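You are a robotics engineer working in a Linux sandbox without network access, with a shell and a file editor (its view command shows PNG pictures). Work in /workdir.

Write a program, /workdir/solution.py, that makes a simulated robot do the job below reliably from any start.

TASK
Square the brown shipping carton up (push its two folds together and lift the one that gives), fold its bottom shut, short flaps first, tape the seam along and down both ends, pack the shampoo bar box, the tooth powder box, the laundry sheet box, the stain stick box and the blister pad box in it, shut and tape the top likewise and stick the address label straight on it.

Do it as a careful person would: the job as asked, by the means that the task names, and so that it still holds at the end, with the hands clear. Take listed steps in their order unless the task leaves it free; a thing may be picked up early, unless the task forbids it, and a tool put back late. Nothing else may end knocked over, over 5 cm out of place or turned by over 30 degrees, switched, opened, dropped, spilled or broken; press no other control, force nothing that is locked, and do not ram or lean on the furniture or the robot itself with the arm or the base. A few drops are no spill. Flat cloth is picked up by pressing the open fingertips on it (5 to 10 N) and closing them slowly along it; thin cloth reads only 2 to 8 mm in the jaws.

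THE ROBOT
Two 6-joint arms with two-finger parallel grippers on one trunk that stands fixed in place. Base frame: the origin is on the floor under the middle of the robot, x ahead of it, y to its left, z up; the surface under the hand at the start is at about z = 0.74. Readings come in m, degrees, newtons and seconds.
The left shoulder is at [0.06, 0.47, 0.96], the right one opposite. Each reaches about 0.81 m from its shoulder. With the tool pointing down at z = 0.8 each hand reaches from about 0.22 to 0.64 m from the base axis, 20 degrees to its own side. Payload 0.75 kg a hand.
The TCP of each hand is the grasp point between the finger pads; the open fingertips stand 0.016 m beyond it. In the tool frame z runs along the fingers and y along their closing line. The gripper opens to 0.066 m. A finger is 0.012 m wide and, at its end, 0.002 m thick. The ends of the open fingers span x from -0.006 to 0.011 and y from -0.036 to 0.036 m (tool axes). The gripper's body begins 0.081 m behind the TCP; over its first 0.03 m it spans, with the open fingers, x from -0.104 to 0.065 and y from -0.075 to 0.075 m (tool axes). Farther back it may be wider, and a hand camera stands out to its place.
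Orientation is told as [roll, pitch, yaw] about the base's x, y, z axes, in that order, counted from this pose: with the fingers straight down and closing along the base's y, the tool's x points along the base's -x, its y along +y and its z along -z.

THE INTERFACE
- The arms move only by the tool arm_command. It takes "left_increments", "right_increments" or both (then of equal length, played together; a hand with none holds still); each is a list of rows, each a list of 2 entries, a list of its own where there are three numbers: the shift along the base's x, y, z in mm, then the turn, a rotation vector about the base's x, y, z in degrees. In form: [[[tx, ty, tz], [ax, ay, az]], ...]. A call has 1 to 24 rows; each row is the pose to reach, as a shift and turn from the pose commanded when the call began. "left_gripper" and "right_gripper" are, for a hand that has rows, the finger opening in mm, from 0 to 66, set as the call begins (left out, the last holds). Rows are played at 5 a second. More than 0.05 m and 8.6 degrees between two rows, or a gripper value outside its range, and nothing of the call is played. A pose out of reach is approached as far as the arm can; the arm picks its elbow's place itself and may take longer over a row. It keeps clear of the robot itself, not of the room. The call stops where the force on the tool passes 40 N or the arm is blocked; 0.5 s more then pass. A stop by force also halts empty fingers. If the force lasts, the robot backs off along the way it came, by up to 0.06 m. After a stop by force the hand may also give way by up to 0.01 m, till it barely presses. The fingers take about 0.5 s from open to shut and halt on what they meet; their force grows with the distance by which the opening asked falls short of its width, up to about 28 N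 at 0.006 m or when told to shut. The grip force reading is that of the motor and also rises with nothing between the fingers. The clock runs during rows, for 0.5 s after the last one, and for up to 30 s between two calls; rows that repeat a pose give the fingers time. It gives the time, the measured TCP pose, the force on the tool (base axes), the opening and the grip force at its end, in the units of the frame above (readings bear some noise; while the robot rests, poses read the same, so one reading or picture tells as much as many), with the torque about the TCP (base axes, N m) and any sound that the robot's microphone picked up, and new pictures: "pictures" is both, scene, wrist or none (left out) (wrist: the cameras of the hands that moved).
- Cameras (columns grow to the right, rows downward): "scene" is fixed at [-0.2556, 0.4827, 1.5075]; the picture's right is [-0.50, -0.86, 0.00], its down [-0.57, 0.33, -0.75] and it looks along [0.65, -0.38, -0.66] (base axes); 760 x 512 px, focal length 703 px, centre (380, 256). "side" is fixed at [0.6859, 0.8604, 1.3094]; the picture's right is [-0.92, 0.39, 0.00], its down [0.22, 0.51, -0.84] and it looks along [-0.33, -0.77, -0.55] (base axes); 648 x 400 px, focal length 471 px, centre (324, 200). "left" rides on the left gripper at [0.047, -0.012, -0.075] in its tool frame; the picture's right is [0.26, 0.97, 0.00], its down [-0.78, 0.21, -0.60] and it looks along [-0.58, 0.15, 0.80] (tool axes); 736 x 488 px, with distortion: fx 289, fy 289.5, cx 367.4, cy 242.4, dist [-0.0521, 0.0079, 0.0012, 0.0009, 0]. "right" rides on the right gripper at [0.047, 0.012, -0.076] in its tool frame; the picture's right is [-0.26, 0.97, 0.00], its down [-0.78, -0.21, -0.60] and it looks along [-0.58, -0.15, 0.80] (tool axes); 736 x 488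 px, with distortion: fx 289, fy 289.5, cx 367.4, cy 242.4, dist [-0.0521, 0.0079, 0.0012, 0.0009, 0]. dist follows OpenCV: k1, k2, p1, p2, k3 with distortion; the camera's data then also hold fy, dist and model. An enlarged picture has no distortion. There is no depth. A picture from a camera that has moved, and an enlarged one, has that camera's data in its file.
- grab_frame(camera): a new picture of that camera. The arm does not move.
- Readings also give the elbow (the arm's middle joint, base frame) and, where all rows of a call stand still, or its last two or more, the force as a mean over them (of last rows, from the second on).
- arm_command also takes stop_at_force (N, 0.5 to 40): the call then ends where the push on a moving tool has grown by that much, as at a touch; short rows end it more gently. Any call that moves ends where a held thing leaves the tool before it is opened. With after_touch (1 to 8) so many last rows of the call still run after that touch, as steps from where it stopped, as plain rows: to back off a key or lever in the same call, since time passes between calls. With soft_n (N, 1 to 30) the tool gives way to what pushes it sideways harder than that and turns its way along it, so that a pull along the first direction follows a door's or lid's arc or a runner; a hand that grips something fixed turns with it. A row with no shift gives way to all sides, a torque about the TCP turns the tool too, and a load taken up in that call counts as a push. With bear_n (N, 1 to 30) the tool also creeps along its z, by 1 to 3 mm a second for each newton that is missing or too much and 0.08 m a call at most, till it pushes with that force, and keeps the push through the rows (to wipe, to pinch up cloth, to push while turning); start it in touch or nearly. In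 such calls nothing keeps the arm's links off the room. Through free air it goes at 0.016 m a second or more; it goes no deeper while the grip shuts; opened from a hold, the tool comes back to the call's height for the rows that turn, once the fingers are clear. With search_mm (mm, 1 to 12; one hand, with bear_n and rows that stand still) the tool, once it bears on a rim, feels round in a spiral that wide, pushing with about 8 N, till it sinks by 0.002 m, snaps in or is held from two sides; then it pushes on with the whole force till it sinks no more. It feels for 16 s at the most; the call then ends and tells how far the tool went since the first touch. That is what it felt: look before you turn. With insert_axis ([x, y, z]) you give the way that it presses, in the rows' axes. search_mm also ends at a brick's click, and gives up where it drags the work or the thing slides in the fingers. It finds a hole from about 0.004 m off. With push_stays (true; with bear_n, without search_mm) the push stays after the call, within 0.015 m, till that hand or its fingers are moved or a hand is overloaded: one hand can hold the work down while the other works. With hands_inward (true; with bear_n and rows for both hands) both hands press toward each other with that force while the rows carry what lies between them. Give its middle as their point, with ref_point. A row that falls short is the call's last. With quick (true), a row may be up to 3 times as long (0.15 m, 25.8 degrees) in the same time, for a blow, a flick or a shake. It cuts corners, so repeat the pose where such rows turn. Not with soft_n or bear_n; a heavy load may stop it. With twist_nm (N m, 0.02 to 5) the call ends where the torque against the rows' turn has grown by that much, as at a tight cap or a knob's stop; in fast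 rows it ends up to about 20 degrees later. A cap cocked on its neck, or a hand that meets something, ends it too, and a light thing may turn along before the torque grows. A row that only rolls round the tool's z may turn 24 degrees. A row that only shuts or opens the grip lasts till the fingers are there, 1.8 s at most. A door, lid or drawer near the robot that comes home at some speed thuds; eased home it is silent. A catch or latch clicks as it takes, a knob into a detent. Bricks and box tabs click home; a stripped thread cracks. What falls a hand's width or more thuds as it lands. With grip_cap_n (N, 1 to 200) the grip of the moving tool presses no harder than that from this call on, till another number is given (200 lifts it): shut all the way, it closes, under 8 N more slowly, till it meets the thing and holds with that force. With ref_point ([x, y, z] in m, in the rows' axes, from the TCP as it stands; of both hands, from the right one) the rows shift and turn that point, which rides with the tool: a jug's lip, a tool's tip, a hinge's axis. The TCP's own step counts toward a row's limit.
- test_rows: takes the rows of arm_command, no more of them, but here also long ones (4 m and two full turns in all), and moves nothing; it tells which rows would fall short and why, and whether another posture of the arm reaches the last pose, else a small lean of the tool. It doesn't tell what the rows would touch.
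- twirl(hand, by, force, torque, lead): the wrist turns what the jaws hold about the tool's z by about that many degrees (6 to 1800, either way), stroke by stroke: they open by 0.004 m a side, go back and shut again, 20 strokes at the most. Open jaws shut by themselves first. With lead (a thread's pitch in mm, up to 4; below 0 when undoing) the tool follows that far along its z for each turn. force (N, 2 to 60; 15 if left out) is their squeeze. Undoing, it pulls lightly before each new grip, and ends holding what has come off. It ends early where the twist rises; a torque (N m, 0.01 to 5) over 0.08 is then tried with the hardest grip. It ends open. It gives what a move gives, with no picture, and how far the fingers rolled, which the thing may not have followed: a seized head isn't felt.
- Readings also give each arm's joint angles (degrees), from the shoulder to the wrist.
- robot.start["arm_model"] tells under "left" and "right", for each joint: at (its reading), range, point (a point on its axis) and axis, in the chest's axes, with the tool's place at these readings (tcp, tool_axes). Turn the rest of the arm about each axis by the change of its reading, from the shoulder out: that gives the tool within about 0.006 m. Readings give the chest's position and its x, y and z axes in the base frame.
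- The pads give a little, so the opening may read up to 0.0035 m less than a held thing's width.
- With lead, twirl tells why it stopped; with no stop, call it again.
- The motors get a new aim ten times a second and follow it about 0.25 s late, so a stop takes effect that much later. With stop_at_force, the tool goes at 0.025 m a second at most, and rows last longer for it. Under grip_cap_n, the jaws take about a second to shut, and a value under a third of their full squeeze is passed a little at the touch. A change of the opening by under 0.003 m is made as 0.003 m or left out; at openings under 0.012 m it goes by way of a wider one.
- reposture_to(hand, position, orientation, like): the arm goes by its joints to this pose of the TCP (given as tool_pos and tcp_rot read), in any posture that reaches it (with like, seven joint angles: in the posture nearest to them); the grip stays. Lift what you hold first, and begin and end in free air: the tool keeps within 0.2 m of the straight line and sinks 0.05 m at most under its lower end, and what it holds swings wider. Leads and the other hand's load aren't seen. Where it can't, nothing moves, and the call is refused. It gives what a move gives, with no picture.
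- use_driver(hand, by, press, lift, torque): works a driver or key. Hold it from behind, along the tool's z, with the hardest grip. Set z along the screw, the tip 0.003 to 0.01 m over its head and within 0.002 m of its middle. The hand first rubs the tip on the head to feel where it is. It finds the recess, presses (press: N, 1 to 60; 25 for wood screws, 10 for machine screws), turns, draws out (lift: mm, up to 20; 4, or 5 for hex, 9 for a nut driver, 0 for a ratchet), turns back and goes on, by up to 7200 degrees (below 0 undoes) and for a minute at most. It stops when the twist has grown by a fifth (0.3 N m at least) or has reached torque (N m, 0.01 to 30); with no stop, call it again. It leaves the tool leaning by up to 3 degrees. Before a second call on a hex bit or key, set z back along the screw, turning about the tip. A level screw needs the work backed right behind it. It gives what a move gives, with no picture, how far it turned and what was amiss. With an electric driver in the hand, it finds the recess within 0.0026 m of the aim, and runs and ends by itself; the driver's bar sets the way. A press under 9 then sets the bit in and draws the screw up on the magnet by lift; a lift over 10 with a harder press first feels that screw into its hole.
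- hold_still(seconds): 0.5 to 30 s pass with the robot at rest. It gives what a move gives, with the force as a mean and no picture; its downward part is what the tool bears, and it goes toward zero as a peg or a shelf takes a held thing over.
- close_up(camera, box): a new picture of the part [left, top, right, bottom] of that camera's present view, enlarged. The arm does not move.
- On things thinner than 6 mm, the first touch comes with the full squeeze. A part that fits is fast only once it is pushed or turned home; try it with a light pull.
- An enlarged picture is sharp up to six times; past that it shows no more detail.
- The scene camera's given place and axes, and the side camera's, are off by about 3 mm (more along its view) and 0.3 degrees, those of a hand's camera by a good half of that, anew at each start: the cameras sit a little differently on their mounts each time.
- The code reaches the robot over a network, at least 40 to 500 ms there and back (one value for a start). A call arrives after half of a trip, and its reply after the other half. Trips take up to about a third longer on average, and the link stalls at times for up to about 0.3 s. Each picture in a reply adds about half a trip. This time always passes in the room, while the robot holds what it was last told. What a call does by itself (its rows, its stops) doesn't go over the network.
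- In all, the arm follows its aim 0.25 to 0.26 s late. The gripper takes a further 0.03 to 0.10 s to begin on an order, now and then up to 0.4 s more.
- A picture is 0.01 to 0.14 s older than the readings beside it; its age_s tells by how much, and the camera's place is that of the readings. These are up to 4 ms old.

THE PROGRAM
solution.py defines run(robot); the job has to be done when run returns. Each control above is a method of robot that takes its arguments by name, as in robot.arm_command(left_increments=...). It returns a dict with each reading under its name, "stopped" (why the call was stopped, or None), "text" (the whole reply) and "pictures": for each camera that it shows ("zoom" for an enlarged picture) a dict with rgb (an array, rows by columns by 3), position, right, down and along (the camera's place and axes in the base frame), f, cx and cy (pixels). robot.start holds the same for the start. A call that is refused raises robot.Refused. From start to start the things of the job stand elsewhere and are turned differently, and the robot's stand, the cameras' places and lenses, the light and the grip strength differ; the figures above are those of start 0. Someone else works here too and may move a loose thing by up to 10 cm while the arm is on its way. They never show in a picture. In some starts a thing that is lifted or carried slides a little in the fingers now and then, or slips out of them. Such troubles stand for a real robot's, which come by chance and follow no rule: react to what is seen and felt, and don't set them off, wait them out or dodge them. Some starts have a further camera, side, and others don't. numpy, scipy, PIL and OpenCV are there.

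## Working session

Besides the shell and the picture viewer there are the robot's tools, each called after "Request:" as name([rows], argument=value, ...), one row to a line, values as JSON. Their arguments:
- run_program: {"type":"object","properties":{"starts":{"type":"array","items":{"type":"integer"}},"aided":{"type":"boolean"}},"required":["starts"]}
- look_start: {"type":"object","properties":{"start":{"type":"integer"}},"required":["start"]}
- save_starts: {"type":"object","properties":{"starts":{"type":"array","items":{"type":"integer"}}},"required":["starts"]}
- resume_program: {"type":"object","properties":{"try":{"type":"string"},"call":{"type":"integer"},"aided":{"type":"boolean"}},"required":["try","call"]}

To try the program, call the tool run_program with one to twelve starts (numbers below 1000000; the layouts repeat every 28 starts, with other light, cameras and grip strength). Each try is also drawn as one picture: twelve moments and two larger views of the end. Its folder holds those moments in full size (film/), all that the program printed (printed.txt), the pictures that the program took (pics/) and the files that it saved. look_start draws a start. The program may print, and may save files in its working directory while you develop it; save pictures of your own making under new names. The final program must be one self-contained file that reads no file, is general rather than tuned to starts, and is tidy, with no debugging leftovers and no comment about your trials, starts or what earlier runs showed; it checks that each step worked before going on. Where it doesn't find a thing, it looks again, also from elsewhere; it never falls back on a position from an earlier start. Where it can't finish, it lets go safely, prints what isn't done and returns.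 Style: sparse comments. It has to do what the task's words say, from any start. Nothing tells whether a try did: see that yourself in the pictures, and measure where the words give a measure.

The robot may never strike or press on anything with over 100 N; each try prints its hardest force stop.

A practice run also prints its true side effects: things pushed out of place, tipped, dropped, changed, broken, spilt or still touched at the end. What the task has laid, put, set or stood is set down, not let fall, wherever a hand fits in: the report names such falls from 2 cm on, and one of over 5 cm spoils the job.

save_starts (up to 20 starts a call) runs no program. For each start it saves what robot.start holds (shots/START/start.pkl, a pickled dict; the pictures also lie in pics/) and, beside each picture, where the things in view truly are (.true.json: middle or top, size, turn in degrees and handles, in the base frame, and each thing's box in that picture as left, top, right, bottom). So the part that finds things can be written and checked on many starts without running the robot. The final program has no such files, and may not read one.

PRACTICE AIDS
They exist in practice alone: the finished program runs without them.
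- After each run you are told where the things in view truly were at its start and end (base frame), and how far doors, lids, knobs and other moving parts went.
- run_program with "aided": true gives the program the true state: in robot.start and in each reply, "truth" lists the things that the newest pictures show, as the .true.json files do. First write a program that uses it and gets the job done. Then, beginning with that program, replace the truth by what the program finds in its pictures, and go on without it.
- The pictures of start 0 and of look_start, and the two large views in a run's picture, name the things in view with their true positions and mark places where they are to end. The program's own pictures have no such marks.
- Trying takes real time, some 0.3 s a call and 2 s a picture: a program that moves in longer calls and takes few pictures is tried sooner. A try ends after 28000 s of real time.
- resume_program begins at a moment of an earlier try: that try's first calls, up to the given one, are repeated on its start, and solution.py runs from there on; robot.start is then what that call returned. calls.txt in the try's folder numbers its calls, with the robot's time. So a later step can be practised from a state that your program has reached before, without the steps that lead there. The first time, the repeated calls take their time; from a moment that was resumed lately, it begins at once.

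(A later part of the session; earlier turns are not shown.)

```bash
cd /workdir; cat src/h_watch.py src/i_boxes.py
```

```text
class Watching(Machine):
    """Keeps track of where things are."""

    def __init__(self, robot):
        super().__init__(robot)
        self.fixed = {name: View(p, name) for name, p in robot.start["pictures"].items() if name in ("scene", "side")}
        self.tables, self.mounts, self.boxes, self.zones = {}, {}, {}, []
        self.flat = self.carton = self.gun = self.label = None
        self.gun_fell = False

    def obstacles(self, but=None):
        skip = but, self.left.cargo, self.right.cargo
        blocks = [box for name, box in self.boxes.items() if name not in skip]
        if self.gun and "gun" not in skip:
            blocks += [b.at(self.gun) for b in GUN_HULL]
        if self.label:
            blocks += [b.at(self.label) for b in FEEDER_HULL]
        if self.carton:
            blocks.append(self.carton.hull())
        return blocks

    def picture(self, name, at=None, half=0.25):
        """A hand camera's view, or a fixed camera's, enlarged round a place."""
        whole, box = self.fixed.get(name), None
        if whole and at is not None:
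            span = whole.size / whole.size[1] * whole.f[0] * half / norm(whole.pose.p - at)
            box = np.clip(whole.project(at) + np.outer((-1, 1), span), 0, whole.size).astype(int)
        if box is not None and np.ptp(box, axis=0).min() > 30:
            view = View(self.robot.close_up(camera=name, box=box.ravel().tolist())["pictures"]["zoom"], name)
        else:
            view = View(self.robot.grab_frame(camera=name)["pictures"][name], name)
        if not whole:
            arm = self.arms[name]
            view.q, view.mount, view.slack = arm.q.copy(), arm.told.inv() @ view.told, 20
            view.pose, view.hidden = arm.pose @ view.mount, [arm.pose @ points for points in arm.in_sight()]
        if self.mounts:
            view.pose, view.slack = view.pose @ self.mounts[name], 2
        view.table = self.tables[name] if name in self.tables else table_colour([view])
        return view

    def look(self, at=None, half=0.25, hands=HANDS):
        return [self.picture(name, at, half) for name in (*self.fixed, *hands)]

    def past_carton(self, views):
        """The views, with the carton blanked out."""
        for view in views if self.carton else ():
            view.hidden.append(self.carton.hull().corners())
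        return views

    def facing(self, arm, eye, at):
        """A handy pose at `eye` from which the hand's camera sees a place."""
        def cost(pose):
            q, margin = arm.chain.solve(pose)
            return np.abs(q - arm.q).max() - 20 * min(margin, q[4] - 10, 20) - 2e4 * min(arm.room(pose, 0.066, blocks)[0], 0.03)

        d, blocks = unit(at - eye), self.obstacles()
        return min((Pose(eye, rot(d, roll) @ aim(d, X) @ rot(Y, 17)) for roll in range(0, 360, 30)), key=cost)

    def watch(self, at, find, what, hands=HANDS, offset=(-0.06, 0.28, 0.21), half=0.25):
        """Look at a place with the hands drawn back to their sides, and again from elsewhere if `find` gives nothing."""
        for k, shift in enumerate(((0, 0, 0), (0.07, 0.03, 0.05), (-0.05, -0.06, 0.1))):
            eyes = {name: at + (vec(*offset) + shift) * (1, 1 if name == "left" else -1, 1) for name in hands}
            self.swing(**{name: self.facing(self.arms[name], eye, at) for name, eye in eyes.items()},
                       grip={name: 66 for name in hands if not self.arms[name].cargo}, rest=1)
            found = find(self.look(at, half + 0.12 * k, hands))
            if found:
                return found
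        raise Trouble(f"{what} is not to be seen where it should be")

    def see_flat(self):
        self.flat = self.watch(self.flat.p if self.flat else vec(0.42, 0, TABLE), find_flat, "the flat carton", offset=(-0.06, 0.22, 0.26), half=0.3)
        return self.flat

    def see_carton(self, guess=None, **looseness):
        self.carton = guess = (guess or self.carton).resting()
        self.carton = self.watch(guess.pose.p, lambda views: find_carton(views, guess, **looseness), "the carton")
        return self.carton

    def glance(self, **looseness):
        """Check on the carton without moving the hands."""
        self.carton = find_carton(self.look(self.carton.pose.p), self.carton, **looseness) or self.carton
        return self.carton

    def see_gun(self):
        watch = lambda at, find: self.watch(at.p, lambda views: find(self.past_carton(views)), "the tape gun", ["right"], (-0.1, 0.02, 0.22), 0.2)
        at = watch(self.gun, find_handle) if self.gun_fell else self.gun
        self.gun = watch(at, lambda views: find_gun(views, self.gun, self.gun_fell))

    def see_label(self):
        self.label = self.watch(self.label.p, lambda views: find_label(views[-1:], self.label) or find_label(views, self.label),
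                                "the label", ["right"], (-0.08, 0, 0.15), 0.12)

    def learn_arms(self):
        """Look at the flat carton from several postures to learn where the hands truly are."""
        self.mounts = {}
        self.flat = find_flat(self.look(hands=())) or self.see_flat()
        views = self.look(hands=())
        for x, y, z, roll in ((0.33, 0.14, 0.96, -30), (0.27, 0.32, 0.94, -100), (0.47, 0.28, 0.94, -95), (0.52, 0.38, 0.94, 105)):
            eyes = [(vec(x, side * y, z), unit(self.flat.p - vec(x, side * y, z)), side * roll) for side in (1, -1)]
            self.swing(*[Pose(p, rot(d, spin) @ aim(d, np.cross(Z, d)) @ rot(Y, 17)) for p, d, spin in eyes], rest=1)
            for name, arm in self.arms.items():
                arm.learn()
                views.append(self.picture(name))
        fit = next((fit for fit in (calibrate(views, self.arms, self.flat, reach) for reach in (45, 70, 30)) if fit[3] > 0.25), None)
        if not fit:
            raise Trouble("the pictures of the flat carton don't agree")
        self.flat, offsets, self.mounts, _ = fit
        self.tables = {name: table_colour([v for v in views if v.name == name]) for name in self.mounts}
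        for name, arm in self.arms.items():
            arm.offset = offsets[name]
            arm.let_be()

    def chart_table(self, views):
        """Note where a box may be put."""
        spots = Plan.spots(TABLE)
        self.edge, end = find_table(views, max(box.corners()[:, 1].max() for box in self.boxes.values()) + 0.01)
        self.bare = Plan.evidence(views, weigh((range(DARK), -1), ([BARE], 1)), TABLE) > 0.3
        for box in self.boxes.values():
            self.bare |= box.distance(spots) < 0.02
        along, across, _ = (self.edge.inv() @ spots).transpose(2, 0, 1)
        self.bare &= (along > 0) & (across < end - 0.015)

    def survey(self):
        """Find the table's edge, the boxes, the tape gun and the label."""
        views, found = self.look(hands=()), {}
        finders = {"tape gun": find_gun, "label": find_label, **{name: partial(find_box, name=name) for name in BOXES}}
        for k, (left, right) in enumerate((((0.3, 0.36), (0.33, -0.28)), ((0.48, 0.28), (0.46, -0.42)), ((0.48, 0.5), (0.3, -0.5)), ((0.44, 0.12), (0.44, -0.16)))):
            self.swing(*[Pose((*p, 1.03), hand(0, 90)) for p in (left, right)], rest=1)
            views += [self.picture(name) for name in HANDS]
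            if k:
                found = {name: found.get(name) or find(views) for name, find in finders.items()}
                if all(found.values()):
                    self.gun, self.label, self.boxes = found.pop("tape gun"), found.pop("label"), found
                    return self.chart_table(views)
        raise Trouble("not found: " + ", ".join(name for name in found if not found[name]))
ANY_GRIP = range(0, 51, 10), (0, 0.014, 0.028)
# In the order of packing: the hand's pitches and shifts on the box, the carton's end that it goes to, and its lean there.
STOWAGE = {"shampoo bar": ((23, 18), (0.012, 0.018), 1, 20), "tooth powder": ((31, 26), (0.005, 0.015), 1, -20),
           "blister pad": ((-3, -8, 2), (-0.016, -0.023), -1, 20), "stain stick": ((0, -6, 4), (-0.018, -0.028), -1, -20),
           "laundry sheet": ((14, 8, 20, 28), (0, 0.012, -0.012), 0, 0)}


def box_grip(box, pitch, shift):
    """The hand in the box's frame, leaning toward its x."""
    R, top = hand(0, 90 - pitch), box.size[2] / 2
    return Pose((-shift, 0, max(0.005 - top, top - 0.026) - (fingers(0.066) @ R.T)[:, 2].min()), R)


def jaws_for(box):
    return min(box.size[1] + 0.022, 0.066)


def best_grip(arm, box, blocks, pitches, shifts):
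    """The roomiest way to take a box: the box as it will be held, and the hand in its frame."""
    best = -np.inf, None
    for pitch, shift in grid(pitches, shifts):
        grip, worth = box_grip(box, pitch, shift), -0.1 * abs(pitch - pitches[0]) - 100 * abs(shift - shifts[0])
        for held in (box.pose, box.pose.turned(Z, 180)) if worth + 10 > best[0] else ():
            gap, margin = arm.room(held @ grip, jaws_for(box), blocks)
            score = worth + min(1000 * gap - 2, margin - 3, 10)
            if gap > 0.002 and margin > 3 and score > best[0]:
                best = score, (Block(held, box.size), grip)
    return best[1]


def footprint(box):
    return box.pose @ (grid(np.linspace(-0.5, 0.5, 5), (-0.5, 0, 0.5), [-0.4]) * box.size)


class Handling(Watching):
    """Picks boxes up and puts them aside."""

    def sighted(self, arm, name, box):
        """The box as it shows from close by."""
        views = [self.picture(arm.name)]
        seen = find_box(views, name, box) or find_box(views + self.look(box.pose.p, 0.15, ()), name, box)
        self.boxes[name] = seen or box
        if not seen or seen.size[2] != box.size[2] or np.any(np.array(seen.pose.gap(box.pose)) > (0.015, 12)):
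            raise Trouble(f"the {name} box is not where it was")
        return seen

    def still_there(self, arm, name, box):
        views = [self.picture(arm.name)]
        if share_of(views, box, BARE, BROWN) > max(0.45, 3 * share_of(views, box, BOXES[name][0])):
            raise Trouble(f"the {name} box has been moved")

    def pick(self, arm, name, box, grip):
        """Take a box after a last look at it, and lift it clear of the others."""
        blocks, grasp, jaws = self.obstacles(name), box.pose @ grip, jaws_for(box)
        backs = [grasp.moved(up * Z - back * grasp.R[:, 2]) for back, up in ((0.1, 0.01), (0.07, 0.05), (0.04, 0.08))]
        aloof = next((p for p in backs if np.all(np.array(arm.room(p, jaws, blocks)) > (0.006, 3))), backs[-1])
        arm.point = vec(0, 0, 0)
        self.swing(**{arm.name: aloof}, grip={arm.name: 66})
        self.settle(arm, within=0.0015)
        box = self.sighted(arm, name, box)
        grasp = box.pose @ grip
        self.move(**{arm.name: grasp.moved(0.005 * Z - 0.04 * grasp.R[:, 2])}, grip={arm.name: 1000 * jaws}, rest=1)
        self.settle(arm, within=0.0015)
        self.still_there(arm, name, box)
        self.move(**{arm.name: grasp}, speed=0.06)
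        self.move(grip={arm.name: 0}, rest=4, grip_cap_n=9)
        if not -0.008 < arm.width - box.size[1] < 0.005:
            raise Trouble(f"the jaws missed the {name} box")
        arm.load, arm.held, arm.cargo = [(-0.7 * Z, vec(0, 0, 0))], [Block(grip.inv(), box.size)], name
        self.move(**{arm.name: grasp.moved(0.055 * Z)})

    def set_down(self, arm, pose, jaws):
        self.move(**{arm.name: pose.moved(0.012 * Z)}, speed=0.1)
        self.settle(arm, within=0.002)
        if arm.width < 0.015:
            raise Trouble(f"the {arm.cargo} box slipped out")
        self.move(**{arm.name: pose}, speed=0.04)
        arm.empty()
        self.move(grip={arm.name: 1000 * jaws}, rest=2, grip_cap_n=200)

    def put_down(self, arm, there):
        """Set the box in the hand down on the table."""
        name, goal = arm.cargo, there.pose @ arm.held[0].pose.inv()
        self.swing(**{arm.name: goal.moved(0.055 * Z)})
        self.set_down(arm, goal, jaws_for(there))
        self.boxes[name] = there
        self.move(**{arm.name: [goal.moved(-0.04 * goal.R[:, 2]), goal.moved(0.06 * Z - 0.08 * goal.R[:, 2])]})

    def handy(self, name, box):
        """How the left hand can take a box for packing while the carton stands at the work place."""
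        upright = [] if self.carton else [Block((0, 0, 0.095), (0.26, 0.19, 0.19)).at(self.place)]
        return best_grip(self.left, box, self.obstacles(name) + upright, *STOWAGE[name][:2])

    def parking(self, arm, name, box, grip, zones):
        """A free place for a box that is handy for the left hand. The right hand passes it on by way of the flat carton."""
        blocks, shoulder, spots = self.obstacles(name), self.left.chain.shoulder, []
        relay = arm is self.right and self.flat
        taken = blocks if relay else blocks + [Block(zone.pose, zone.size - 0.01) for zone in zones]
        for spot in self.flat @ grid(np.arange(-0.15, 0.16, 0.03), (-0.06, 0, 0.06), [0.011]) if relay else grid(
                np.arange(self.edge.p[0] + 0.06, 0.67, 0.02), np.arange(-0.1, 0.68, 0.02), [TABLE]):
            for turn in (0, 25, -25, 50, -50, 90, -90):
                there = Block(level(*spot + box.size[2] / 2 * Z, heading(spot - shoulder) + turn), box.size)
                gap = min(b.distance(footprint(there)).min() for b in taken)
                if gap > 0.018 and (relay or Plan.read(self.bare, footprint(Block(there.pose, box.size + 0.03))).mean() > 0.9):
                    spots.append((min(gap, 0.05) - 0.2 * abs(norm((spot - shoulder)[:2]) - 0.42) - 0.0001 * abs(turn), there))
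        for _, there in sorted(spots, key=lambda s: -s[0]):
            if np.all(np.array(arm.room(there.pose @ grip, jaws_for(box), blocks)) > (0.008, 10)):
                if self.handy(name, there) if arm is self.left else best_grip(self.left, there, blocks, ANY_GRIP[0], [0]):
                    return there

    def pull_in(self, arm, name, far):
        """Press the farther finger's pad on a box that lies too far out, and draw it toward the shoulder."""
        box, blocks = self.boxes[name], self.obstacles(name)
        out = heading(box.pose.p - arm.chain.shoulder)
        way, options = toward(out), []
        for dip, side, near in grid((62, 56, 50, 44), (1, -1), (0, 0.005, 0.01)):
            jaws = min((box.size[2] - 0.006) / sincos(dip)[1], 0.066)
            pose = tip_at(box.pose.p + box.size[2] / 2 * Z - near * way, hand(out, dip, 90 * side), y=side * jaws / 2)
            gap, margin = np.min([arm.room(pose.moved(d), jaws, blocks) for d in (-0.005 * Z, -far * way)], 0)
            clear = box.distance(pose @ (fingers(jaws)[:6] * (1, side, 1))).min()
            options.append((min(1000 * gap, margin, 1000 * clear, 4) - 100 * near + 0.01 * dip, pose, jaws, side))
        _, pose, jaws, side = max(options, key=lambda option: option[0])
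        arm.point = vec(0.0025, side * jaws / 2, 0.016)
        self.swing(**{arm.name: pose.moved(0.02 * Z - 0.08 * pose.R[:, 2])}, grip={arm.name: 66})
        self.settle(arm, within=0.0015)
        seen = self.sighted(arm, name, box)
        pose = pose.moved(seen.pose.p - box.pose.p)
        self.move(**{arm.name: pose.moved(0.012 * Z - 0.005 * way)}, grip={arm.name: 1000 * jaws}, speed=0.1)
        self.settle(arm, within=0.0015)
        self.still_there(arm, name, seen)
        self.move(**{arm.name: pose}, push={arm.name: -6 * Z}, speed=0.03)
        self.move(**{arm.name: pose.moved(-far * way)}, speed=0.05, may_stop=True)
        self.move(**{arm.name: arm.goal.moved(0.08 * Z - 0.02 * way)}, push={arm.name: 0})
        self.boxes[name] = Block(box.pose.moved(-far * way), box.size)

    def put_aside(self, names, lanes=()):
        """Move the first of these boxes that can be taken to a better place, or else make one easier to take. Gives whether it did."""
        for arm, name in [(arm, name) for arm in self.arms.values() for name in names]:
            way = best_grip(arm, self.boxes[name], self.obstacles(name), *ANY_GRIP)
            there = way and self.parking(arm, name, *way, [*self.zones, *lanes])
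            if there:
                self.pick(arm, name, *way)
                self.put_down(arm, there)
                return True
        for name in names:
            box = self.boxes[name]
            arm = min(self.arms.values(), key=lambda arm: norm(box.pose.p - arm.chain.shoulder))
            out = (box.pose.p - arm.chain.shoulder) * (1, 1, 0)
            takeable = lambda far: best_grip(arm, Block(box.pose.moved(-far * unit(out)), box.size), [], *ANY_GRIP)
            far = next((far + 0.02 * (far > 0) for far in np.arange(0, 0.15, 0.015) if takeable(far)), 0)
            lane = Block(level(*box.pose.p - (far + 0.02) / 2 * unit(out), heading(out)), (far + 0.08, box.size[0] + 0.02, 0.1))
            others = [other for other in self.boxes if other != name and lane.distance(footprint(self.boxes[other])).min() < 0.03 * (not far)]
            if others and not lanes and self.put_aside(others, [lane]):
                return True
            if self.flat:  # The lower finger goes ahead of the box and must not push the flat carton off the table.
                far = min(far, FLAT.at(self.flat).distance(box.pose.p) + self.flat.p[0] - self.edge.p[0] - 0.115)
            if far > 0.02:
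                self.pull_in(arm, name, far)
                return True
        return False

    def find_boxes(self):
        """Look for the boxes that are still on the table. Gives the names of those that don't show."""
        if self.right.goal.p[1] > -0.25:
            self.swing(right=Pose((0.35, -0.35, 1.03), hand(0, 90)))
        views = self.past_carton(self.look(hands=()))
        for x, y in ((0.33, 0.33), (0.48, 0.24), (0.46, 0.48), (0.42, 0.1)):
            self.swing(Pose((x, y, 1.04), hand(0, 90)), grip={"left": 66}, rest=1)
            views += self.past_carton([self.picture("left")])
            found = {name: find_box(views, name, box) for name, box in self.boxes.items()}
            self.boxes.update({name: box for name, box in found.items() if box})
            if all(found.values()):
                break
        self.flat = self.flat and (find_flat(views) or self.flat)
        return [name for name, box in found.items() if not box]
```

```bash
cd /workdir; cat src/j_square.py src/k_fold.py
```

```text
# The left hand's dip, the right fingertip's rise and the push, taken in turn till the carton opens.
SQUARING = (71, 0, 14), (66, -0.001, 16), (75, 0.0007, 16), (69, -0.0017, 15)


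class Folds:
    """The lying carton's two folds, and the hands at them: the left stops the heel, the right hooks the toe, which swings up."""

    JAWS = 0.022

    def __init__(self, flat):
        self.yaw, self.way = flat.yaw, flat.R[:, 0]
        self.heel, self.toe = flat @ vec(-(LONG + SHORT) / 2, 0, 0.0041), flat @ vec((LONG + SHORT) / 2, 0, 0.002)

    def arc(self, angle):
        return SHORT * (sincos(angle)[1] * self.way + sincos(angle)[0] * Z)

    def stop(self, along=0.0, up=0.0, dip=66):
        return tip_at(self.heel + along * self.way + up * Z, hand(self.yaw, dip, 180), 0.0075)

    def hook(self, angle, along=0.0, up=0.0, dip=76):
        return tip_at(self.toe + self.arc(angle) - self.arc(2) + along * self.way + up * Z, hand(self.yaw + 180, dip, 90), y=-self.JAWS / 2)

    def squeeze(self, force, down):
        return {"left": force * self.way - down * Z, "right": -force * self.way}


class Squaring(Handling):
    def choose_place(self):
        """The work place, where the carton can turn clear of the gun, and where the flat carton should lie for squaring."""
        x, gun = max(0.37, self.edge.p[0] + 0.102), [b.at(self.gun) for b in GUN_HULL]
        y = next((y for y in np.arange(max(x - 0.41, 0) / 2, 0.1, 0.01) if min(b.distance(vec(x, y, GUN_LEVEL)) for b in gun) > 0.168), 0.1)
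        self.place = level(x, y, TABLE, -90)
        spots = [level(x, y, TABLE, -90) for y in np.arange(0, 0.16, 0.005)]
        self.berth = next((spot for spot in spots if self.lies_well(spot.moved((0.01, -0.012, 0)))), spots[-1])

    def lies_well(self, flat):
        rim = np.vstack([grid([0.2], np.linspace(-HALF, HALF, 9), [0.02]), grid([0.235], (-0.03, 0, 0.03), [0.02])])
        clear = min(b.at(self.gun).distance(flat @ rim).min() for b in GUN_HULL) > 0.008
        return clear and abs(wrap(flat.yaw + 90)) < 9 and abs(flat.p[0] - self.place.p[0]) < 0.035 and -0.03 < flat.p[1] < self.place.p[1] + 0.1

    def make_room(self):
        """Put aside the boxes that are in the carton's way or that the left hand can't take as they lie."""
        self.choose_place()
        for _ in range(12):
            if self.zones:
                self.find_boxes()
            end = self.flat if self.lies_well(self.flat) else self.berth
            self.zones = [FLAT.at(self.flat.blend(end, s)) for s in (0, 0.25, 0.5, 0.75, 1)]
            self.zones += [Block((-0.22, 0, 0), (0.05, 0.09, 0.1)).at(end), Block((0, 0, 0), (0.33, 0.33, 0.1)).at(self.place)]
            amiss = [name for name, box in self.boxes.items()
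                     if min(zone.distance(footprint(box)).min() for zone in self.zones) < 0.004 or not self.handy(name, box)]
            if not self.put_aside(amiss):
                return

    def drag(self, flat, goal):
        """Press a fingertip of each hand on the flat carton and slide it toward the goal."""
        end = flat.blend(goal, 50 / max(50, flat.gap(goal)[1]))
        pressing = lambda arm, p: tip_at(p, hand(heading(p - arm.chain.shoulder), 77), 0.0075)
        spots = grid(np.linspace(-0.175, 0.175, 11), np.linspace(-0.105, 0.105, 7), [0.008])
        ends = np.array([flat @ spots, flat.blend(end, 0.5) @ spots, end @ spots])
        ease = [np.array([min(arm.ease([pressing(arm, p) for p in way]), 20, 500 * (way[:, 0].min() - max(self.edge.p[0] + 0.01, 0.27))) for way in ends.swapaxes(0, 1)])
                - 30 * np.abs(spots[:, 1]) for arm in self.arms.values()]
        apart = (ends[:, :, None, 1] - ends[:, None, :, 1]).min(0)
        worth = np.minimum(np.minimum.outer(*ease), 200 * (apart - 0.15)) + 10 * apart
        chosen = spots[list(np.unravel_index(worth.argmax(), worth.shape))]
        at = lambda s, up=0.0: [pressing(arm, flat.blend(end, s) @ p + up * Z) for arm, p in zip(self.arms.values(), chosen)]
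        self.touch_with((0.0075, 0, 0.016))
        self.swing(*at(0, 0.08), grip=each(0))
        self.move(*at(0, 0.012), speed=0.1)
        self.settle(self.left, self.right, within=0.002)
        self.feel(self.left, self.right, first=0.012, reach=0.027)
        chosen[:, 2] = [arm.tip[2] - TABLE for arm in self.arms.values()]
        pulls = {name: 2 * unit(end @ p - flat @ p) - 5 * Z for name, p in zip(HANDS, chosen)}
        self.move(*at(0), push=pulls)
        self.both([at(s) for s in np.linspace(0, 1, 7)[1:]], speed=0.06)
        self.move(push=each(0))
        self.move(*at(1, 0.06))
        self.flat = end

    def slide_flat(self):
        for _ in range(5):
            if self.lies_well(self.see_flat()) or np.all(np.array(self.flat.gap(self.berth)) < (0.008, 3)):
                return
            self.drag(self.flat, self.berth)
        raise Trouble("the flat carton can't be slid to the work place")

    def apart(self, folds):
        return (self.right.tip - self.left.tip) @ folds.way

    def prise(self, folds):
        """Push the flat carton's folds together and lift the toe till it opens. Gives the fingertips' distance on the shut carton."""
        left, right = self.left, self.right
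        self.feel(left, right, first=0.012, reach=0.03)
        folds.heel[2], folds.toe[2] = left.tip[2], right.tip[2] + 0.0066
        # The left fingertip has to meet the lower of the two layers, or it holds the upper one down.
        for dip, rise, force in islice(self.squaring, 3):
            low = 0.01 * (sincos(dip)[1] - sincos(66)[1])
            self.move(folds.stop(-0.012, low + 0.0015, dip), folds.hook(2, 0.006, rise), speed=0.04)
            self.settle(right, within=0.0012, tries=3)
            self.move([folds.stop(-0.007, low, dip), folds.stop(0, low, dip)], folds.hook(2, 0, rise), speed=0.02)
            self.move(push=folds.squeeze(7, 2))
            span = self.apart(folds)
            if span < LONG + SHORT - 0.008:
                raise Trouble("a finger missed the fold")
            self.move(right=folds.hook(10), speed=0.04, push=folds.squeeze(force, 2))
            if self.apart(folds) > span - 0.012:
                self.move(folds.stop(0, 0.0005), [folds.hook(21), folds.hook(31)], speed=0.05, push=folds.squeeze(6.5, 1))
            if self.apart(folds) < span - 0.035 or right.tip[2] < folds.toe[2] + 0.05:
                raise Trouble("a finger slipped off the fold")
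            if self.apart(folds) < span - 0.017:
                return span
            self.move(right=[folds.hook(15), folds.hook(2, 0, 0.002)], speed=0.06, push=folds.squeeze(2, 0))
            self.move(push=each(0))
        raise Trouble("the carton did not open")

    def catch(self, folds, ajar):
        """Take the folds of a carton that stands ajar. Gives the fingertips' distance, were it shut."""
        self.feel(self.left, first=0.012, reach=0.03)
        folds.heel[2] = self.left.tip[2]
        self.move(folds.stop(-0.01, 0.002), folds.hook(ajar - 2, 0.008), speed=0.04)
        self.move(folds.stop(0, 0.002), folds.hook(ajar - 2), speed=0.02)
        self.move(push=folds.squeeze(5, 0))
        self.move(right=[folds.hook(t) for t in np.linspace(ajar, max(ajar, 31), 3)], speed=0.05)
        return LONG + SHORT

    def raise_wall(self, folds, span, first, over=137):
        """Swing the toe up while the carton slides along, and bend the corners well past square so that they stay open."""
        left, right, e = self.left, self.right, folds.way
        shift = ((left.tip - folds.heel) @ e) * e
        folds.heel, folds.toe = folds.heel + shift, folds.toe + shift
        slid = lambda angle: min(0.13, (folds.arc(first) - folds.arc(angle)) @ e)
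        # The left fingertip would jam on the table, so it rises with the wall.
        lifted = lambda angle: np.interp(angle, [31, 50, 84], [0.002, 0.004, 0.006])
        self.move(folds.stop(0, lifted(first)), push={"left": 6.5 * e})
        for angles, force in ((np.linspace(first, first + 14, 4), 4), (np.linspace(first + 14, 84, 7), 3)):
            diagonal = unit(folds.toe + folds.arc(angles[-1]) - folds.arc(2) - folds.heel)
            self.move([folds.stop(slid(t), lifted(t), np.interp(t, [50, 84], [66, 58])) for t in angles[1:]],
                      [folds.hook(t, slid(t), 0, np.interp(t, [31, 84], [76, 70])) for t in angles[1:]],
                      speed=0.07, push={"left": force * e, "right": -force * diagonal})
        angle = np.degrees(np.arccos(np.clip((SHORT + self.apart(folds) - span) / SHORT, -1, 1)))
        self.move(push={"right": -2 * e})
        self.feel(right, first=0.003, reach=0.015)
        pivot = right.tip - folds.arc(angle) - 0.006 * Z
        folds.toe = pivot + folds.arc(2)
        self.move(right=folds.hook(angle, dip=70), speed=0.03)
        self.move(left.goal.moved(0.003 * Z - 0.02 * e), speed=0.04, push={"left": 0})
        self.move(left.goal.moved(-0.22 * left.goal.R[:, 2]))
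        bent = lambda t, slack=0.0: folds.hook(t, dip=np.interp(t, [100, over], [70, 62])).moved(slack * folds.arc(t))
        self.move(right=[bent(t) for t in np.linspace(angle, over, 13)[1:]], speed=0.06)
        self.move(right=[bent(t, (over - t) / 500) for t in np.linspace(over, 95, 7)[1:]], speed=0.06, push={"right": 0})
        self.move(right=[right.goal.moved(0.03 * (Z + e)), right.goal.moved(0.08 * Z + 0.06 * e)])
        self.see_carton(Carton(Pose(pivot - 0.1 * e, rot(Z, folds.yaw) @ rot(X, 90)), 73), skew=15)

    def square(self):
        """Open the carton, which is flat or has been left ajar by an earlier attempt."""
        ajar = self.carton.corner if self.carton and self.carton.corner > 9 else 2
        if ajar > 60:
            return
        if ajar > 2:
            self.flat = level(*self.carton.opened(0).pose.p[:2], TABLE, self.carton.yaw)
        else:
            self.carton = None
            self.slide_flat()
        folds = Folds(self.flat)
        self.touch_with((0.0075, 0, 0.016), (0.0025, -folds.JAWS / 2, 0.016))
        self.swing(folds.stop(-0.012, 0.09), folds.hook(ajar, 0.006, 0.09), grip={"left": 60, "right": 1000 * folds.JAWS})
        self.move(folds.stop(-0.012, 0.012), folds.hook(ajar, 0.006, 0.018), speed=0.1)
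        self.settle(self.left, self.right, within=0.002)
        seen = ajar == 2 and find_flat(self.look(self.flat.p, 0.3))
        if seen and norm(seen.p - self.flat.p) > 0.015:
            raise Trouble("the flat carton has been moved")
        self.carton = Carton(self.flat @ Pose((0, 0, CARD), rot(X, 90)), 0).opened(30)
        self.raise_wall(folds, self.catch(folds, ajar) if ajar > 2 else self.prise(folds), max(ajar, 31))
        if self.carton.corner < 60:
            raise Trouble("the carton springs shut")

    def stand(self):
        """Pinch the lying tube by its upper flap, hang it up and set it on its far flaps."""
        arm, tube, self.flat = self.right, self.carton, None
        if tube.standing:
            return
        upright = Carton(self.place, tube.corner).resting()
        pinches = [Pose((along, CARD / 2, FLAP - 0.016), rot(Y, lean) @ aim(-Z, -Y)) for along, lean in ((0, 30), (0, 40), (0.015, 45), (0.03, 50))]
        pinch = next((p for p in pinches if arm.ease([upright.flap(BACK, 0) @ p]) > 3), pinches[-1])
        held = lambda carton, bend: carton.flap(BACK, -bend) @ pinch
        start, back = held(tube, 18), 0.05 * tube.pose.R[:, 2]
        arm.point = vec(0, 0, 0)
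        self.swing(right=start.moved(back + 0.11 * Z), grip={"right": 55})
        self.move(right=[start.moved(back - 0.016 * Z), start.moved(-0.016 * Z)], speed=0.12)
        self.move(right=start, grip={"right": 0}, speed=0.03, rest=3)
        self.carton = upright
        leg = upright.hinge(FRONT, -1) @ (FLAP * Z)
        tilted = lambda angle, bend: held(upright, bend).turned(upright.pose.R[:, 0], angle, leg)
        arch = [(start.blend(tilted(22, 16).moved(0.015 * Z), s), np.sin(np.pi * s)) for s in np.linspace(0.02, 1, 16)]
        paths = [[pose.moved(0.05 * bulge ** 0.5 * Z).turned(Z, -twist * bulge) for pose, bulge in arch] for twist in (0, 7, 14, 21)]
        path = max(paths, key=lambda path: min(arm.ease(path), 10))
        self.move(right=[start.moved(0.02 * Z)] + path, speed=0.12, turn=25)
        self.move(right=[tilted(22, 16), tilted(11, 8), tilted(0, 0).moved(-0.001 * Z)], speed=0.06)
        self.move(grip={"right": 40}, rest=2)
        self.move(right=arm.goal.moved(0.04 * Z - 0.05 * Y))
        self.see_carton(upright, skew=8)
def on_short_flaps(carton, angle, out=0.0, up=0.0):
    """Each hand's lower pad against a short flap."""
    return [tip_at(carton.flap(k, angle) @ vec(0, CARD + out, 0.062) + up * Z, hand(heading(-carton.hinge(k).R[:, 1]), 62, 90), y=-0.016)
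            for k in (LEFT, RIGHT)]


def across_corners(carton, roll, jaws, up=(0, 0), along=0.085):
    """Each hand's jaws round one end of a long flap, the lower finger lying on the short flap."""
    return [carton.hinge(k) @ tip_at(vec(-along, -0.05, h - 0.004), hand(0, 30, roll + flip), y=side * jaws / 2)
            for k, flip, side, h in zip((BACK, FRONT), (180, 0), (1, -1), np.zeros(2) + up)]


def on_long_flaps(carton, angle, out=0.0, up=0.0):
    return [tip_at(carton.flap(k, angle) @ vec(-0.012, CARD + out + 0.005 * sincos(angle)[1], 0.066) + up * Z, hand(carton.yaw + turn, 47, 180))
            for k, turn in ((BACK, -8), (FRONT, 168))]


def astride_seam(carton, along, up=0.0):
    return tip_at(carton.pose @ vec(along, 0, TOP + up), hand(carton.yaw, 47, 180), -0.0025)


class Folding(Squaring):
    def fold_short(self):
        tube = self.carton
        at = lambda angle, **where: on_short_flaps(tube.but(corner=np.interp(angle, [15, 60], [tube.corner, 88])), angle, **where)
        self.touch_with((0.0025, 0, 0.016))
        self.swing(*at(0, out=0.016, up=0.06), grip=each(32))
        self.move(*at(0, out=0.016), speed=0.08)
        self.both([at(angle) for angle in (0, 15, 30, 45, 60)], speed=0.04)
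        self.both([at(angle) for angle in (80, 100, 112)], speed=0.06, rest=3)
        self.both([at(90), at(60), at(60, up=0.09)], speed=0.1)
        self.see_carton(tube.but(corner=88, upper=SHORT_IN), flaps=(4, 12, 4, 12))
        if self.carton.upper[[LEFT, RIGHT]].min() < 30:
            raise Trouble("a short flap stands up")

    def break_long(self):
        """Hold the short flaps down and bend the long flaps in over their edges."""
        carton = self.carton
        at = partial(across_corners, carton)
        self.touch_with((0.0025, 0.033, 0.016), (0.0025, -0.033, 0.016))
        self.swing(*at(10, 0.066, 0.1), grip=each(66))
        self.settle(self.left, self.right, within=0.002)
        self.both([at(10, 0.066, 0.04), at(10, 0.066, 0.01)], speed=0.08)
        self.move(*at(22, 0.066, -0.004), push=each(-14 * Z), speed=0.03)
        up = vec(self.left.tip[2], self.right.tip[2]) - carton.pose.p[2] - HALF_SHORT
        for rolls in ((22, 35, 50), (60, 72), (84, 96)):
            self.both([at(roll, 0.066, up) for roll in rolls], turn=25)
        for jaws in (56, 46):
            self.both([at(96, jaws / 1000, up)], grip=each(jaws), rest=4)
        self.both([at(80, 0.066, up + 0.004)], grip=each(66), push=each(0))
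        self.both([at(70, 0.066, up + 0.008, 0.1), at(70, 0.066, up + 0.02, 0.14), at(70, 0.066, 0.06, 0.175)], speed=0.08)
        self.see_carton(carton.but(upper=LONG_IN), flaps=(15, 8, 15, 8))
        if self.carton.upper[[FRONT, BACK]].min() < 20:
            raise Trouble("a long flap is caught behind the short ones")

    def shut_long(self):
        """Push the long flaps down. The left hand stays on the seam."""
        carton = self.carton
        at = partial(on_long_flaps, carton)
        self.touch_with((0.0025, 0, 0.016))
        self.swing(*at(32, out=0.018, up=0.05), grip=each(0))
        self.move(*at(32, out=0.018), speed=0.1)
        self.both([at(angle) for angle in (32, 45, 60, 78, 93)], speed=0.05)
        self.left.point = vec(-0.0025, 0, 0.016)
        self.move([astride_seam(carton, *key) for key in ((-0.04, 0.006), (-0.08, 0.006), (-0.08, 0))], grip={"left": 50}, speed=0.05)
        self.move(push={"left": -20 * Z})
        self.move(right=self.right.goal.moved(0.08 * Z + 0.04 * carton.pose.R[:, 0]))
        if self.left.tip[2] > carton.pose.p[2] + TOP + 0.01:
            raise Trouble("the long flaps don't go down")
        self.carton = carton.but(corner=90, upper=SHUT)
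        self.swing(right=self.facing(self.right, carton.pose.p + (-0.06, -0.28, 0.21), carton.pose.p), grip={"right": 66}, rest=1)
        self.glance()

    def hold_seam(self):
        self.left.point = vec(-0.0025, 0, 0.016)
        self.swing(astride_seam(self.carton, -0.08, 0.05), grip={"left": 56})
        self.move(astride_seam(self.carton, -0.08), speed=0.06)
        self.move(push={"left": -20 * Z})

    def leave_seam(self):
        self.move(push={"left": 0})
        self.move(self.left.goal.moved(0.08 * Z))
```

```bash
cd /workdir; cat src/l_tape.py src/m_turn.py
```

```text
ROLLER = vec(0.1415, -0.0505, 0)
PINCH = vec(-0.072, -0.019, -0.002)
NOSE = vec(0.153, -0.05, -0.029)
TIPS = vec(0, 0, 0.014)
SEAM = np.arange(0.01, 0.12, 0.02)


def gun_at(roller, azimuth, pitch):
    """The gun upright, its roller at that place, drawn toward the azimuth with its handle raised by the pitch."""
    way = toward(azimuth)
    side = np.cross(Z, way)
    R = rot(side, 90 - pitch) @ np.column_stack([-Z, -way, side])
    return Pose(roller - R @ ROLLER, R)


def gun_grasp(dip, pinch=PINCH):
    R = aim(toward(0, dip), Y)
    return Pose(pinch - R @ TIPS, R)


# Lifted, the gun turns about the fingertips till it hangs nearly in line with the fingers.
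HANGING = gun_grasp(6).inv()


def find_held_gun(view, tool):
    """The gun's pose in the hand, from where the hand's camera has the handle's rounded butt and the top of the roll."""
    ball = np.array([unit(d) for d in grid(*[(-1, 0, 1)] * 3)])
    handle = (Block((-0.0875, -0.0174, 0), (0.118, 0.011, 0.025)).corners()[:, None] + 0.005 * ball).reshape(-1, 3)
    roll = np.array([vec(0.0356, 0.012, z) + 0.0478 * toward(a) for a in range(30, 151, 15) for z in (-0.024, 0.024)])
    red, orange = (cv2.resize(weights[view.colours], None, fx=1 / 3, fy=1 / 3, interpolation=cv2.INTER_AREA) for weights in (
        weigh((range(DARK), -1), ([RED], 1), ([PINK], 0.5), ([DARK], -0.1)), weigh((range(DARK), -1), ([ORANGE], 1), ([BROWN], 0.5), ([RED, PINK], 0))))
    red *= 30 / (np.sum(red > 0) + 100)
    held = lambda x: gun_grasp(x[0]).inv() @ Pose(x[1:4] / 1000).turned(Z, x[4], PINCH)

    def score(x):
        mask = np.zeros(red.shape, np.uint8)
        for k, points in ((1, roll), (2, handle)):
            cv2.fillConvexPoly(mask, cv2.convexHull(((view.project(tool @ held(x) @ points) - 1) * 16 / 3).astype(np.int32)), k, shift=4)
        return red[mask == 2].sum() + orange[mask == 1].sum() / 50 - 0.5 * np.sum(((x - (14, 0, 0, 0, 0.5)) / (20, 7, 1.5, 5, 1)) ** 2)

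    x = max(grid(range(-33, 40, 3), (-8, 0, 8), [0], (-6, 0, 6), [0.5]), key=score)
    ways = np.vstack([np.diag([1, 2, 1, 1, 0.7]), (1, 0, 0, 1.4, 0), (1, 0, 0, -1.4, 0)])
    for step in np.repeat((2, 1, 0.5), 5):
        x = max([x, *(x + step * ways), *(x - step * ways)], key=score)
    return held(x) if score(x) > 8 else None


def find_bare(view, carton):
    """Which of the six stretches of the seam's right half, and whether any of the wall below, are no deeper in colour than the card beside them."""
    def depth(spot):
        spots = carton.pose @ spot @ grid((-0.001, 0, 0.001), (-0.038, -0.01, 0, 0.01, 0.038), [0]).reshape(3, 5, 3)
        red, _, blue = np.median(view.sample(view.logs, view.project(spots)), 0).T
        return np.median((red - blue)[1:4]) - (red - blue)[[0, 4]].max()

    wall = [depth(Pose((LONG / 2 + CARD, 0, TOP - h), rot(Y, 90))) for h in np.arange(0.012, 0.057, 0.002)]
    return np.array([depth(Pose((u, 0, TOP))) < 0.18 for u in SEAM] + [min(wall) < max(0.18, 0.5 * np.percentile(wall, 75))])


class Taping(Folding):
    def gun_room(self, gun):
        points = gun @ np.vstack([b.pose @ (grid(*[np.linspace(-0.5, 0.5, 5)] * 3) * b.size) for b in GUN_HULL])
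        return min(b.distance(points).min() for b in self.obstacles("gun"))

    def gun_lift(self, gun):
        """The hand's way from the handle up. The gun is drawn back, tips on its nose and turns in the jaws till it lies as it is held."""
        arm, blocks, side = self.right, self.obstacles("gun"), np.sign(gun.R[2, 2])
        pinch, hang = self.grip.inv() @ TIPS, np.degrees(np.arctan2(-self.grip.R[0, 0], self.grip.R[2, 0]))
        hang, tilt = (hang, 72 - max(hang, 0)) if side > 0 else (16, -66)

        def tipped(s, drag):
            lying = gun.moved(min(2 * s, 1) * drag)
            return lying.turned(gun.R[:, 1], tilt * s, lying @ (NOSE * (1, 1, side)))

        def options():
            for drag in [far * way for far in np.arange(0, 0.21, 0.04) for way in (-gun.R[:, 0], unit((arm.chain.shoulder - gun.p) * (1, 1, 0)))]:
                room = min(0.025, *(self.gun_room(tipped(s, drag)) for s in (0.5, 0.75, 1)))
                for dip in (68, 76, 84, 92, 60, 52):
                    path = [tipped(s, drag) @ gun_grasp(side * dip * (1 - s) + hang * s, pinch) for s in np.linspace(0, 1, 9)]
                    gaps, margins = np.transpose([arm.room(pose, 0.03, blocks) for pose in path[::2]])
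                    # On a stretched arm the joints' friction reads as a great force.
                    yield min(*margins, 8) + min(margins[-1], 20) / 3 + 200 * (room + min(*gaps, 0.01)) - 8 * norm(drag), path

        path = max(options(), key=lambda option: option[0])[1]
        return path + [arm.drawn_in(path[-1].moved(0.08 * Z - 0.03 * gun.R[:, 0]), 22)]

    def topple_gun(self):
        """Push a gun that stands on edge over onto its side."""
        way = -self.gun.R[:, 2]
        spot = (self.gun @ vec(0.0356, 0.012, 0)) * (1, 1, 0) + (TABLE + 0.08) * Z
        at = lambda far, up=0.0: tip_at(spot + far * way + up * Z, hand(heading(spot - self.right.chain.shoulder), 80))
        self.swing(right=at(-0.055, 0.07), grip={"right": 0})
        self.move(right=[at(-0.055), at(0.025), at(0.025, 0.07)], speed=0.06)
        self.see_gun()
        if abs(self.gun.R[2, 2]) < 0.9:
            raise Trouble("the tape gun stands on edge")

    def take_gun(self):
        arm, self.grip = self.right, HANGING
        self.see_gun()
        if abs(self.gun.R[2, 2]) < 0.9:
            self.topple_gun()
        gun, (grasp, *lift, high) = self.gun, self.gun_lift(self.gun)
        arm.point = vec(0, 0, 0)
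        self.swing(right=grasp.moved(0.08 * Z), grip={"right": 60})
        self.move(right=grasp.moved(0.045 * Z), rest=1)
        self.settle(arm)
        if share_of([self.picture("right")], GUN[0].at(gun), RED, PINK, ORANGE) < 0.4:
            raise Trouble("the tape gun has been moved")
        self.move(right=grasp, speed=0.05)
        self.move(grip={"right": 0}, rest=3)
        if not 0.012 < arm.width < 0.03:
            raise Trouble("the jaws missed the gun's handle")
        if not self.gun_place or gun.gap(self.gun_place)[0] > 0.045 and not self.gun_fell:
            # It goes back where it lay, give or take a finger's width for room.
            places = [gun.moved(d) for d in grid(*[(0, -0.012, 0.012)] * 2, [0])]
            self.gun_place = max(places, key=lambda place: min(self.gun_room(place), 0.025) - 0.1 * place.gap(gun)[0])
        arm.load, arm.point, arm.cargo = [(-1.8 * Z, vec(0, 0, 0))], self.grip @ ROLLER, "gun"
        flipped = gun.R[2, 2] < 0  # Then it has to turn on past the fingers' line, as it does only in a light grip.
        self.move(right=lift, speed=0.08, grip_cap_n=8 if flipped else 200)
        if flipped:
            self.move(right=arm.goal, rest=5, grip_cap_n=200)
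        arm.load = [(-3.4 * Z, self.grip @ vec(0.02, 0, 0))]
        self.move(right=high, speed=0.1)
        if flipped:
            self.swing(right=high.turned(high.R[:, 2], 180), turn=25)

    def see_grip(self):
        """Look how the gun sits in the jaws."""
        arm = self.right
        self.move(right=arm.goal, rest=1)
        if arm.width < 0.012:
            raise Trouble("the tape gun slipped out")
        self.grip = find_held_gun(self.picture("right"), arm.pose) or self.grip

    def carry_gun(self, pose):
        """Turn the gun about its middle on the way, so that it sweeps little room."""
        middle = Pose(self.grip.p)
        start, end = self.right.goal @ middle, pose @ middle
        self.move(right=[start.blend(end, s).moved(0.04 * np.sin(np.pi * s) * Z) @ middle.inv() for s in np.linspace(0, 1, 13)[1:]])

    def put_gun(self):
        arm = self.right
        self.carry_gun(self.gun_lift(self.gun_place)[-1])
        self.see_grip()
        grasp, *lift, _ = self.gun_lift(self.gun_place)
        self.move(right=lift[-1].moved(0.015 * Z), speed=0.1)
        self.settle(arm, within=0.002)
        arm.load = [(-1.8 * Z, vec(0, 0, 0))]
        self.move(right=lift[-1].moved(-0.001 * Z), speed=0.03)
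        self.move(right=[pose.moved(-0.001 * Z) for pose in lift[::-1]], speed=0.08)
        arm.load = []
        self.move(right=grasp.moved(0.001 * Z), speed=0.04)
        self.move(grip={"right": 60}, rest=2)
        self.gun, self.gun_fell, arm.cargo = self.gun_place, False, None
        self.move(right=grasp.moved(0.08 * Z))

    def roller_at(self, along, across, up, pitch=30, nod=0):
        """The hand that has the roller at this place over the seam, once the gun has given way in the jaws by `nod`."""
        return gun_at(self.carton.pose @ vec(along, across, TOP + up), self.carton.yaw, pitch) @ (self.grip @ Pose((0, 0, 0)).turned(Z, nod, PINCH)).inv()

    def tape_seam(self, bare):
        at = lambda along, across=0.0, up=0.011: self.roller_at(along, across, up, nod=4)
        self.move(right=[at(0.02, 0, 0.08), at(-0.01, 0, 0.04)])
        self.settle(self.right, within=0.002)
        self.move(right=at(-0.01), speed=0.04, push={"right": -5 * Z})
        for u, wanted in zip(SEAM, bare):
            heard = self.rips
            for pose in (at(u), at(u + 0.003, 0, 0.007), at(u - 0.005, 0.012, 0.007), at(u, -0.012, 0.005)):
                self.move(right=pose, speed=0.04)
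                if self.rips > heard or not wanted:
                    break
        self.move(right=at(0.112, 0, 0.04), push={"right": 0}, speed=0.06)

    def tape_wall(self, heights):
        """Press the roller on the wall and take it from height to height. The flatter the gun, the less the push levers the jaws open."""
        arm, way, feeder, out = self.right, self.carton.pose.R[:, 0], [b.at(self.label) for b in FEEDER_HULL], 0.016

        def at(out, up):
            clear = lambda pitch: min(arm.room(self.roller_at(along, 0, up, pitch), 0.02, feeder)[0] for along in (0.125, 0.16)) > 0.01
            return self.roller_at(LONG / 2 + out, 0, up, next(filter(clear, range(-2, 24, 2)), 24))

        self.move(right=[self.roller_at(0.17, 0, 0.03, 20), at(0.04, heights[0]), at(0.028, heights[0])], speed=0.07)
        self.settle(arm, within=0.002)
        for h in (heights[0], *heights):
            self.move(right=at(out, h), push={"right": -7 * way}, speed=0.04)
            out = np.clip(out - arm.lag @ way, -0.004, 0.024)
        self.move(right=at(0.04, heights[-1]), push={"right": 0}, speed=0.05)
        self.move(right=self.roller_at(0.19, 0, 0.05), speed=0.08)

    def see_tape(self):
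        self.see_carton(flaps=(8, 2, 8, 2))
        return find_bare(self.picture("right"), self.carton) | (self.carton.upper.min() < 75)

    def tape_half(self):
        """Lay a strip from the middle of the seam to its right end and down the wall, or mend the one that is there."""
        if self.carton.upper.min() < 75:
            self.shut_long()
        bare = np.ones(7, bool) if self.left.push.any() else self.see_tape()
        if not bare.any():
            return
        if not self.left.push.any():
            self.hold_seam()
        self.take_gun()
        self.carry_gun(self.roller_at(0.08, 0, 0.09))
        self.see_grip()
        self.right.point = self.grip @ ROLLER
        if bare[:6].any():
            self.tape_seam(bare)
        if bare[6]:  # A gap on the wall is mended from below up over the edge, which leaves out no height.
            self.tape_wall(np.linspace(-0.014, -0.058, 5) if bare[:6].any() else np.linspace(-0.058, 0.02, 7))
        self.leave_seam()
        self.put_gun()
        if self.see_tape().any():
            raise Trouble("the tape has a gap")
def round_corners(pose, corner, dip, out=0.0, up=0.0):
    """Each hand's jaws astride one of two opposite upright edges."""
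    way = pose.R @ unit(np.sign(corner))
    return [tip_at(pose @ (side * corner) + side * (out - 0.011) * way + (HALF_LONG - 0.018 + up) * Z,
                   aim(toward(-50 * side, dip), -side * np.cross(Z, way))) for side in (1, -1)]


class Turning(Taping):
    def shove(self, turn=0.0):
        """Bring the carton to the work place, caught by two opposite edges, and turn it half round if `turn` is -180."""
        goal = self.place.yaw + turn
        for _ in range(6):
            start = self.carton.pose
            todo, shift = wrap(goal - start.yaw + 100) - 100, (self.place.p - start.p) * (1, 1, 0)
            if abs(todo) < 7 and norm(shift) < 0.025:
                self.carton = self.carton.but(pose=start.turned(Z, -turn), upper=np.roll(self.carton.upper, 2 * bool(turn)))
                return
            todo += np.clip(todo / 2, -5, 5)
            corners = grid((-1, 1), (-1, 1), [0]) * (LONG / 2 + CARD, SHORT / 2 + CARD, 0)
            bearings = np.array([heading(start.R @ c) for c in corners])
            turns = np.clip(bearings + todo, 35, 150) - bearings
            k = np.argmin(np.abs(turns - todo) + 1e3 * (np.abs(bearings - 95) > 62) + 0.01 * np.abs(bearings - 90))
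            pose = lambda s: start.turned(Z, s * turns[k]).moved(s * shift)
            reached = lambda dip: all(arm.ease(way) > 3 for arm, way in zip(self.arms.values(), zip(*[round_corners(pose(s), corners[k], dip, 0.012, 0.04) for s in (0, 1)])))
            dip = next(filter(reached, (77, 73, 69, 65)), 61)
            at = lambda s, **where: round_corners(pose(s), corners[k], dip, **where)
            self.touch_with((0.0025, 0, 0.016))
            self.swing(*at(0, out=0.012, up=0.05), grip=each(56))
            self.both([at(0, out=0.012), at(0)], speed=0.06)
            self.carton = self.carton.but(pose=pose(0.5))
            self.both([at(s) for s in np.linspace(0, 1, 9)[1:]], speed=0.08)
            self.both([at(1, out=0.012), at(1, out=0.012, up=0.05)], speed=0.1)
            self.see_carton(self.carton.but(pose=pose(0.95)))
        raise Trouble("the carton can't be turned")

    def roll_over(self, end, result, spot, dip):
        """Squeeze the carton's ends between the fingertips and roll it on by a quarter turn. They grip only when nearly square to the card."""
        carton, start = self.carton, self.carton.pose

        def at(pose, out=0.0, up=0.0):
            return [(pose @ tip_at(vec(side * (LONG / 2 + CARD + out), 0.049, spot), hand(90 + 90 * side, dip, 180))).moved(up * Z) for side in (-1, 1)]

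        aloft = lambda s: carton.but(pose=start.blend(end, s)).resting().pose.moved(0.022 * Z)
        squeeze = lambda pose, force: {"left": force * pose.R[:, 0], "right": -force * pose.R[:, 0]}
        self.touch_with((0.0025, 0, 0.016))
        self.swing(*at(start, 0.025, 0.03), grip=each(42))
        self.move(*at(start, 0.015))
        self.settle(self.left, self.right)
        self.move(*at(start), speed=0.03)
        self.move(push=squeeze(start, 8))
        self.carton = result
        self.both([at(aloft(0))], speed=0.04)
        self.both([at(aloft(s)) for s in np.linspace(0, 1, 10)[1:]], speed=0.08, turn=30, push=squeeze(end, 8))
        self.both([at(end)], speed=0.03)
        self.move(push=each(0))
        self.both([at(end, 0.018), at(end, 0.025, 0.03)], speed=0.08)
        self.see_carton()

    def lay_over(self):
        if self.carton.standing:
            lying = self.carton.but(pose=self.place.moved(-0.03 * X).turned(-Y, 90)).resting()
            self.roll_over(lying.pose, lying, 0.028, 6)

    def set_upright(self):
        if not self.carton.standing:
            self.place = level(max(0.38, self.edge.p[0] + 0.07), max(0.02, self.place.p[1]), TABLE, -90)
            upright = Carton(self.place, lower=SHUT).resting()
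            self.roll_over(upright.pose.turned(-Y, 180), upright, -0.058, -11)
```

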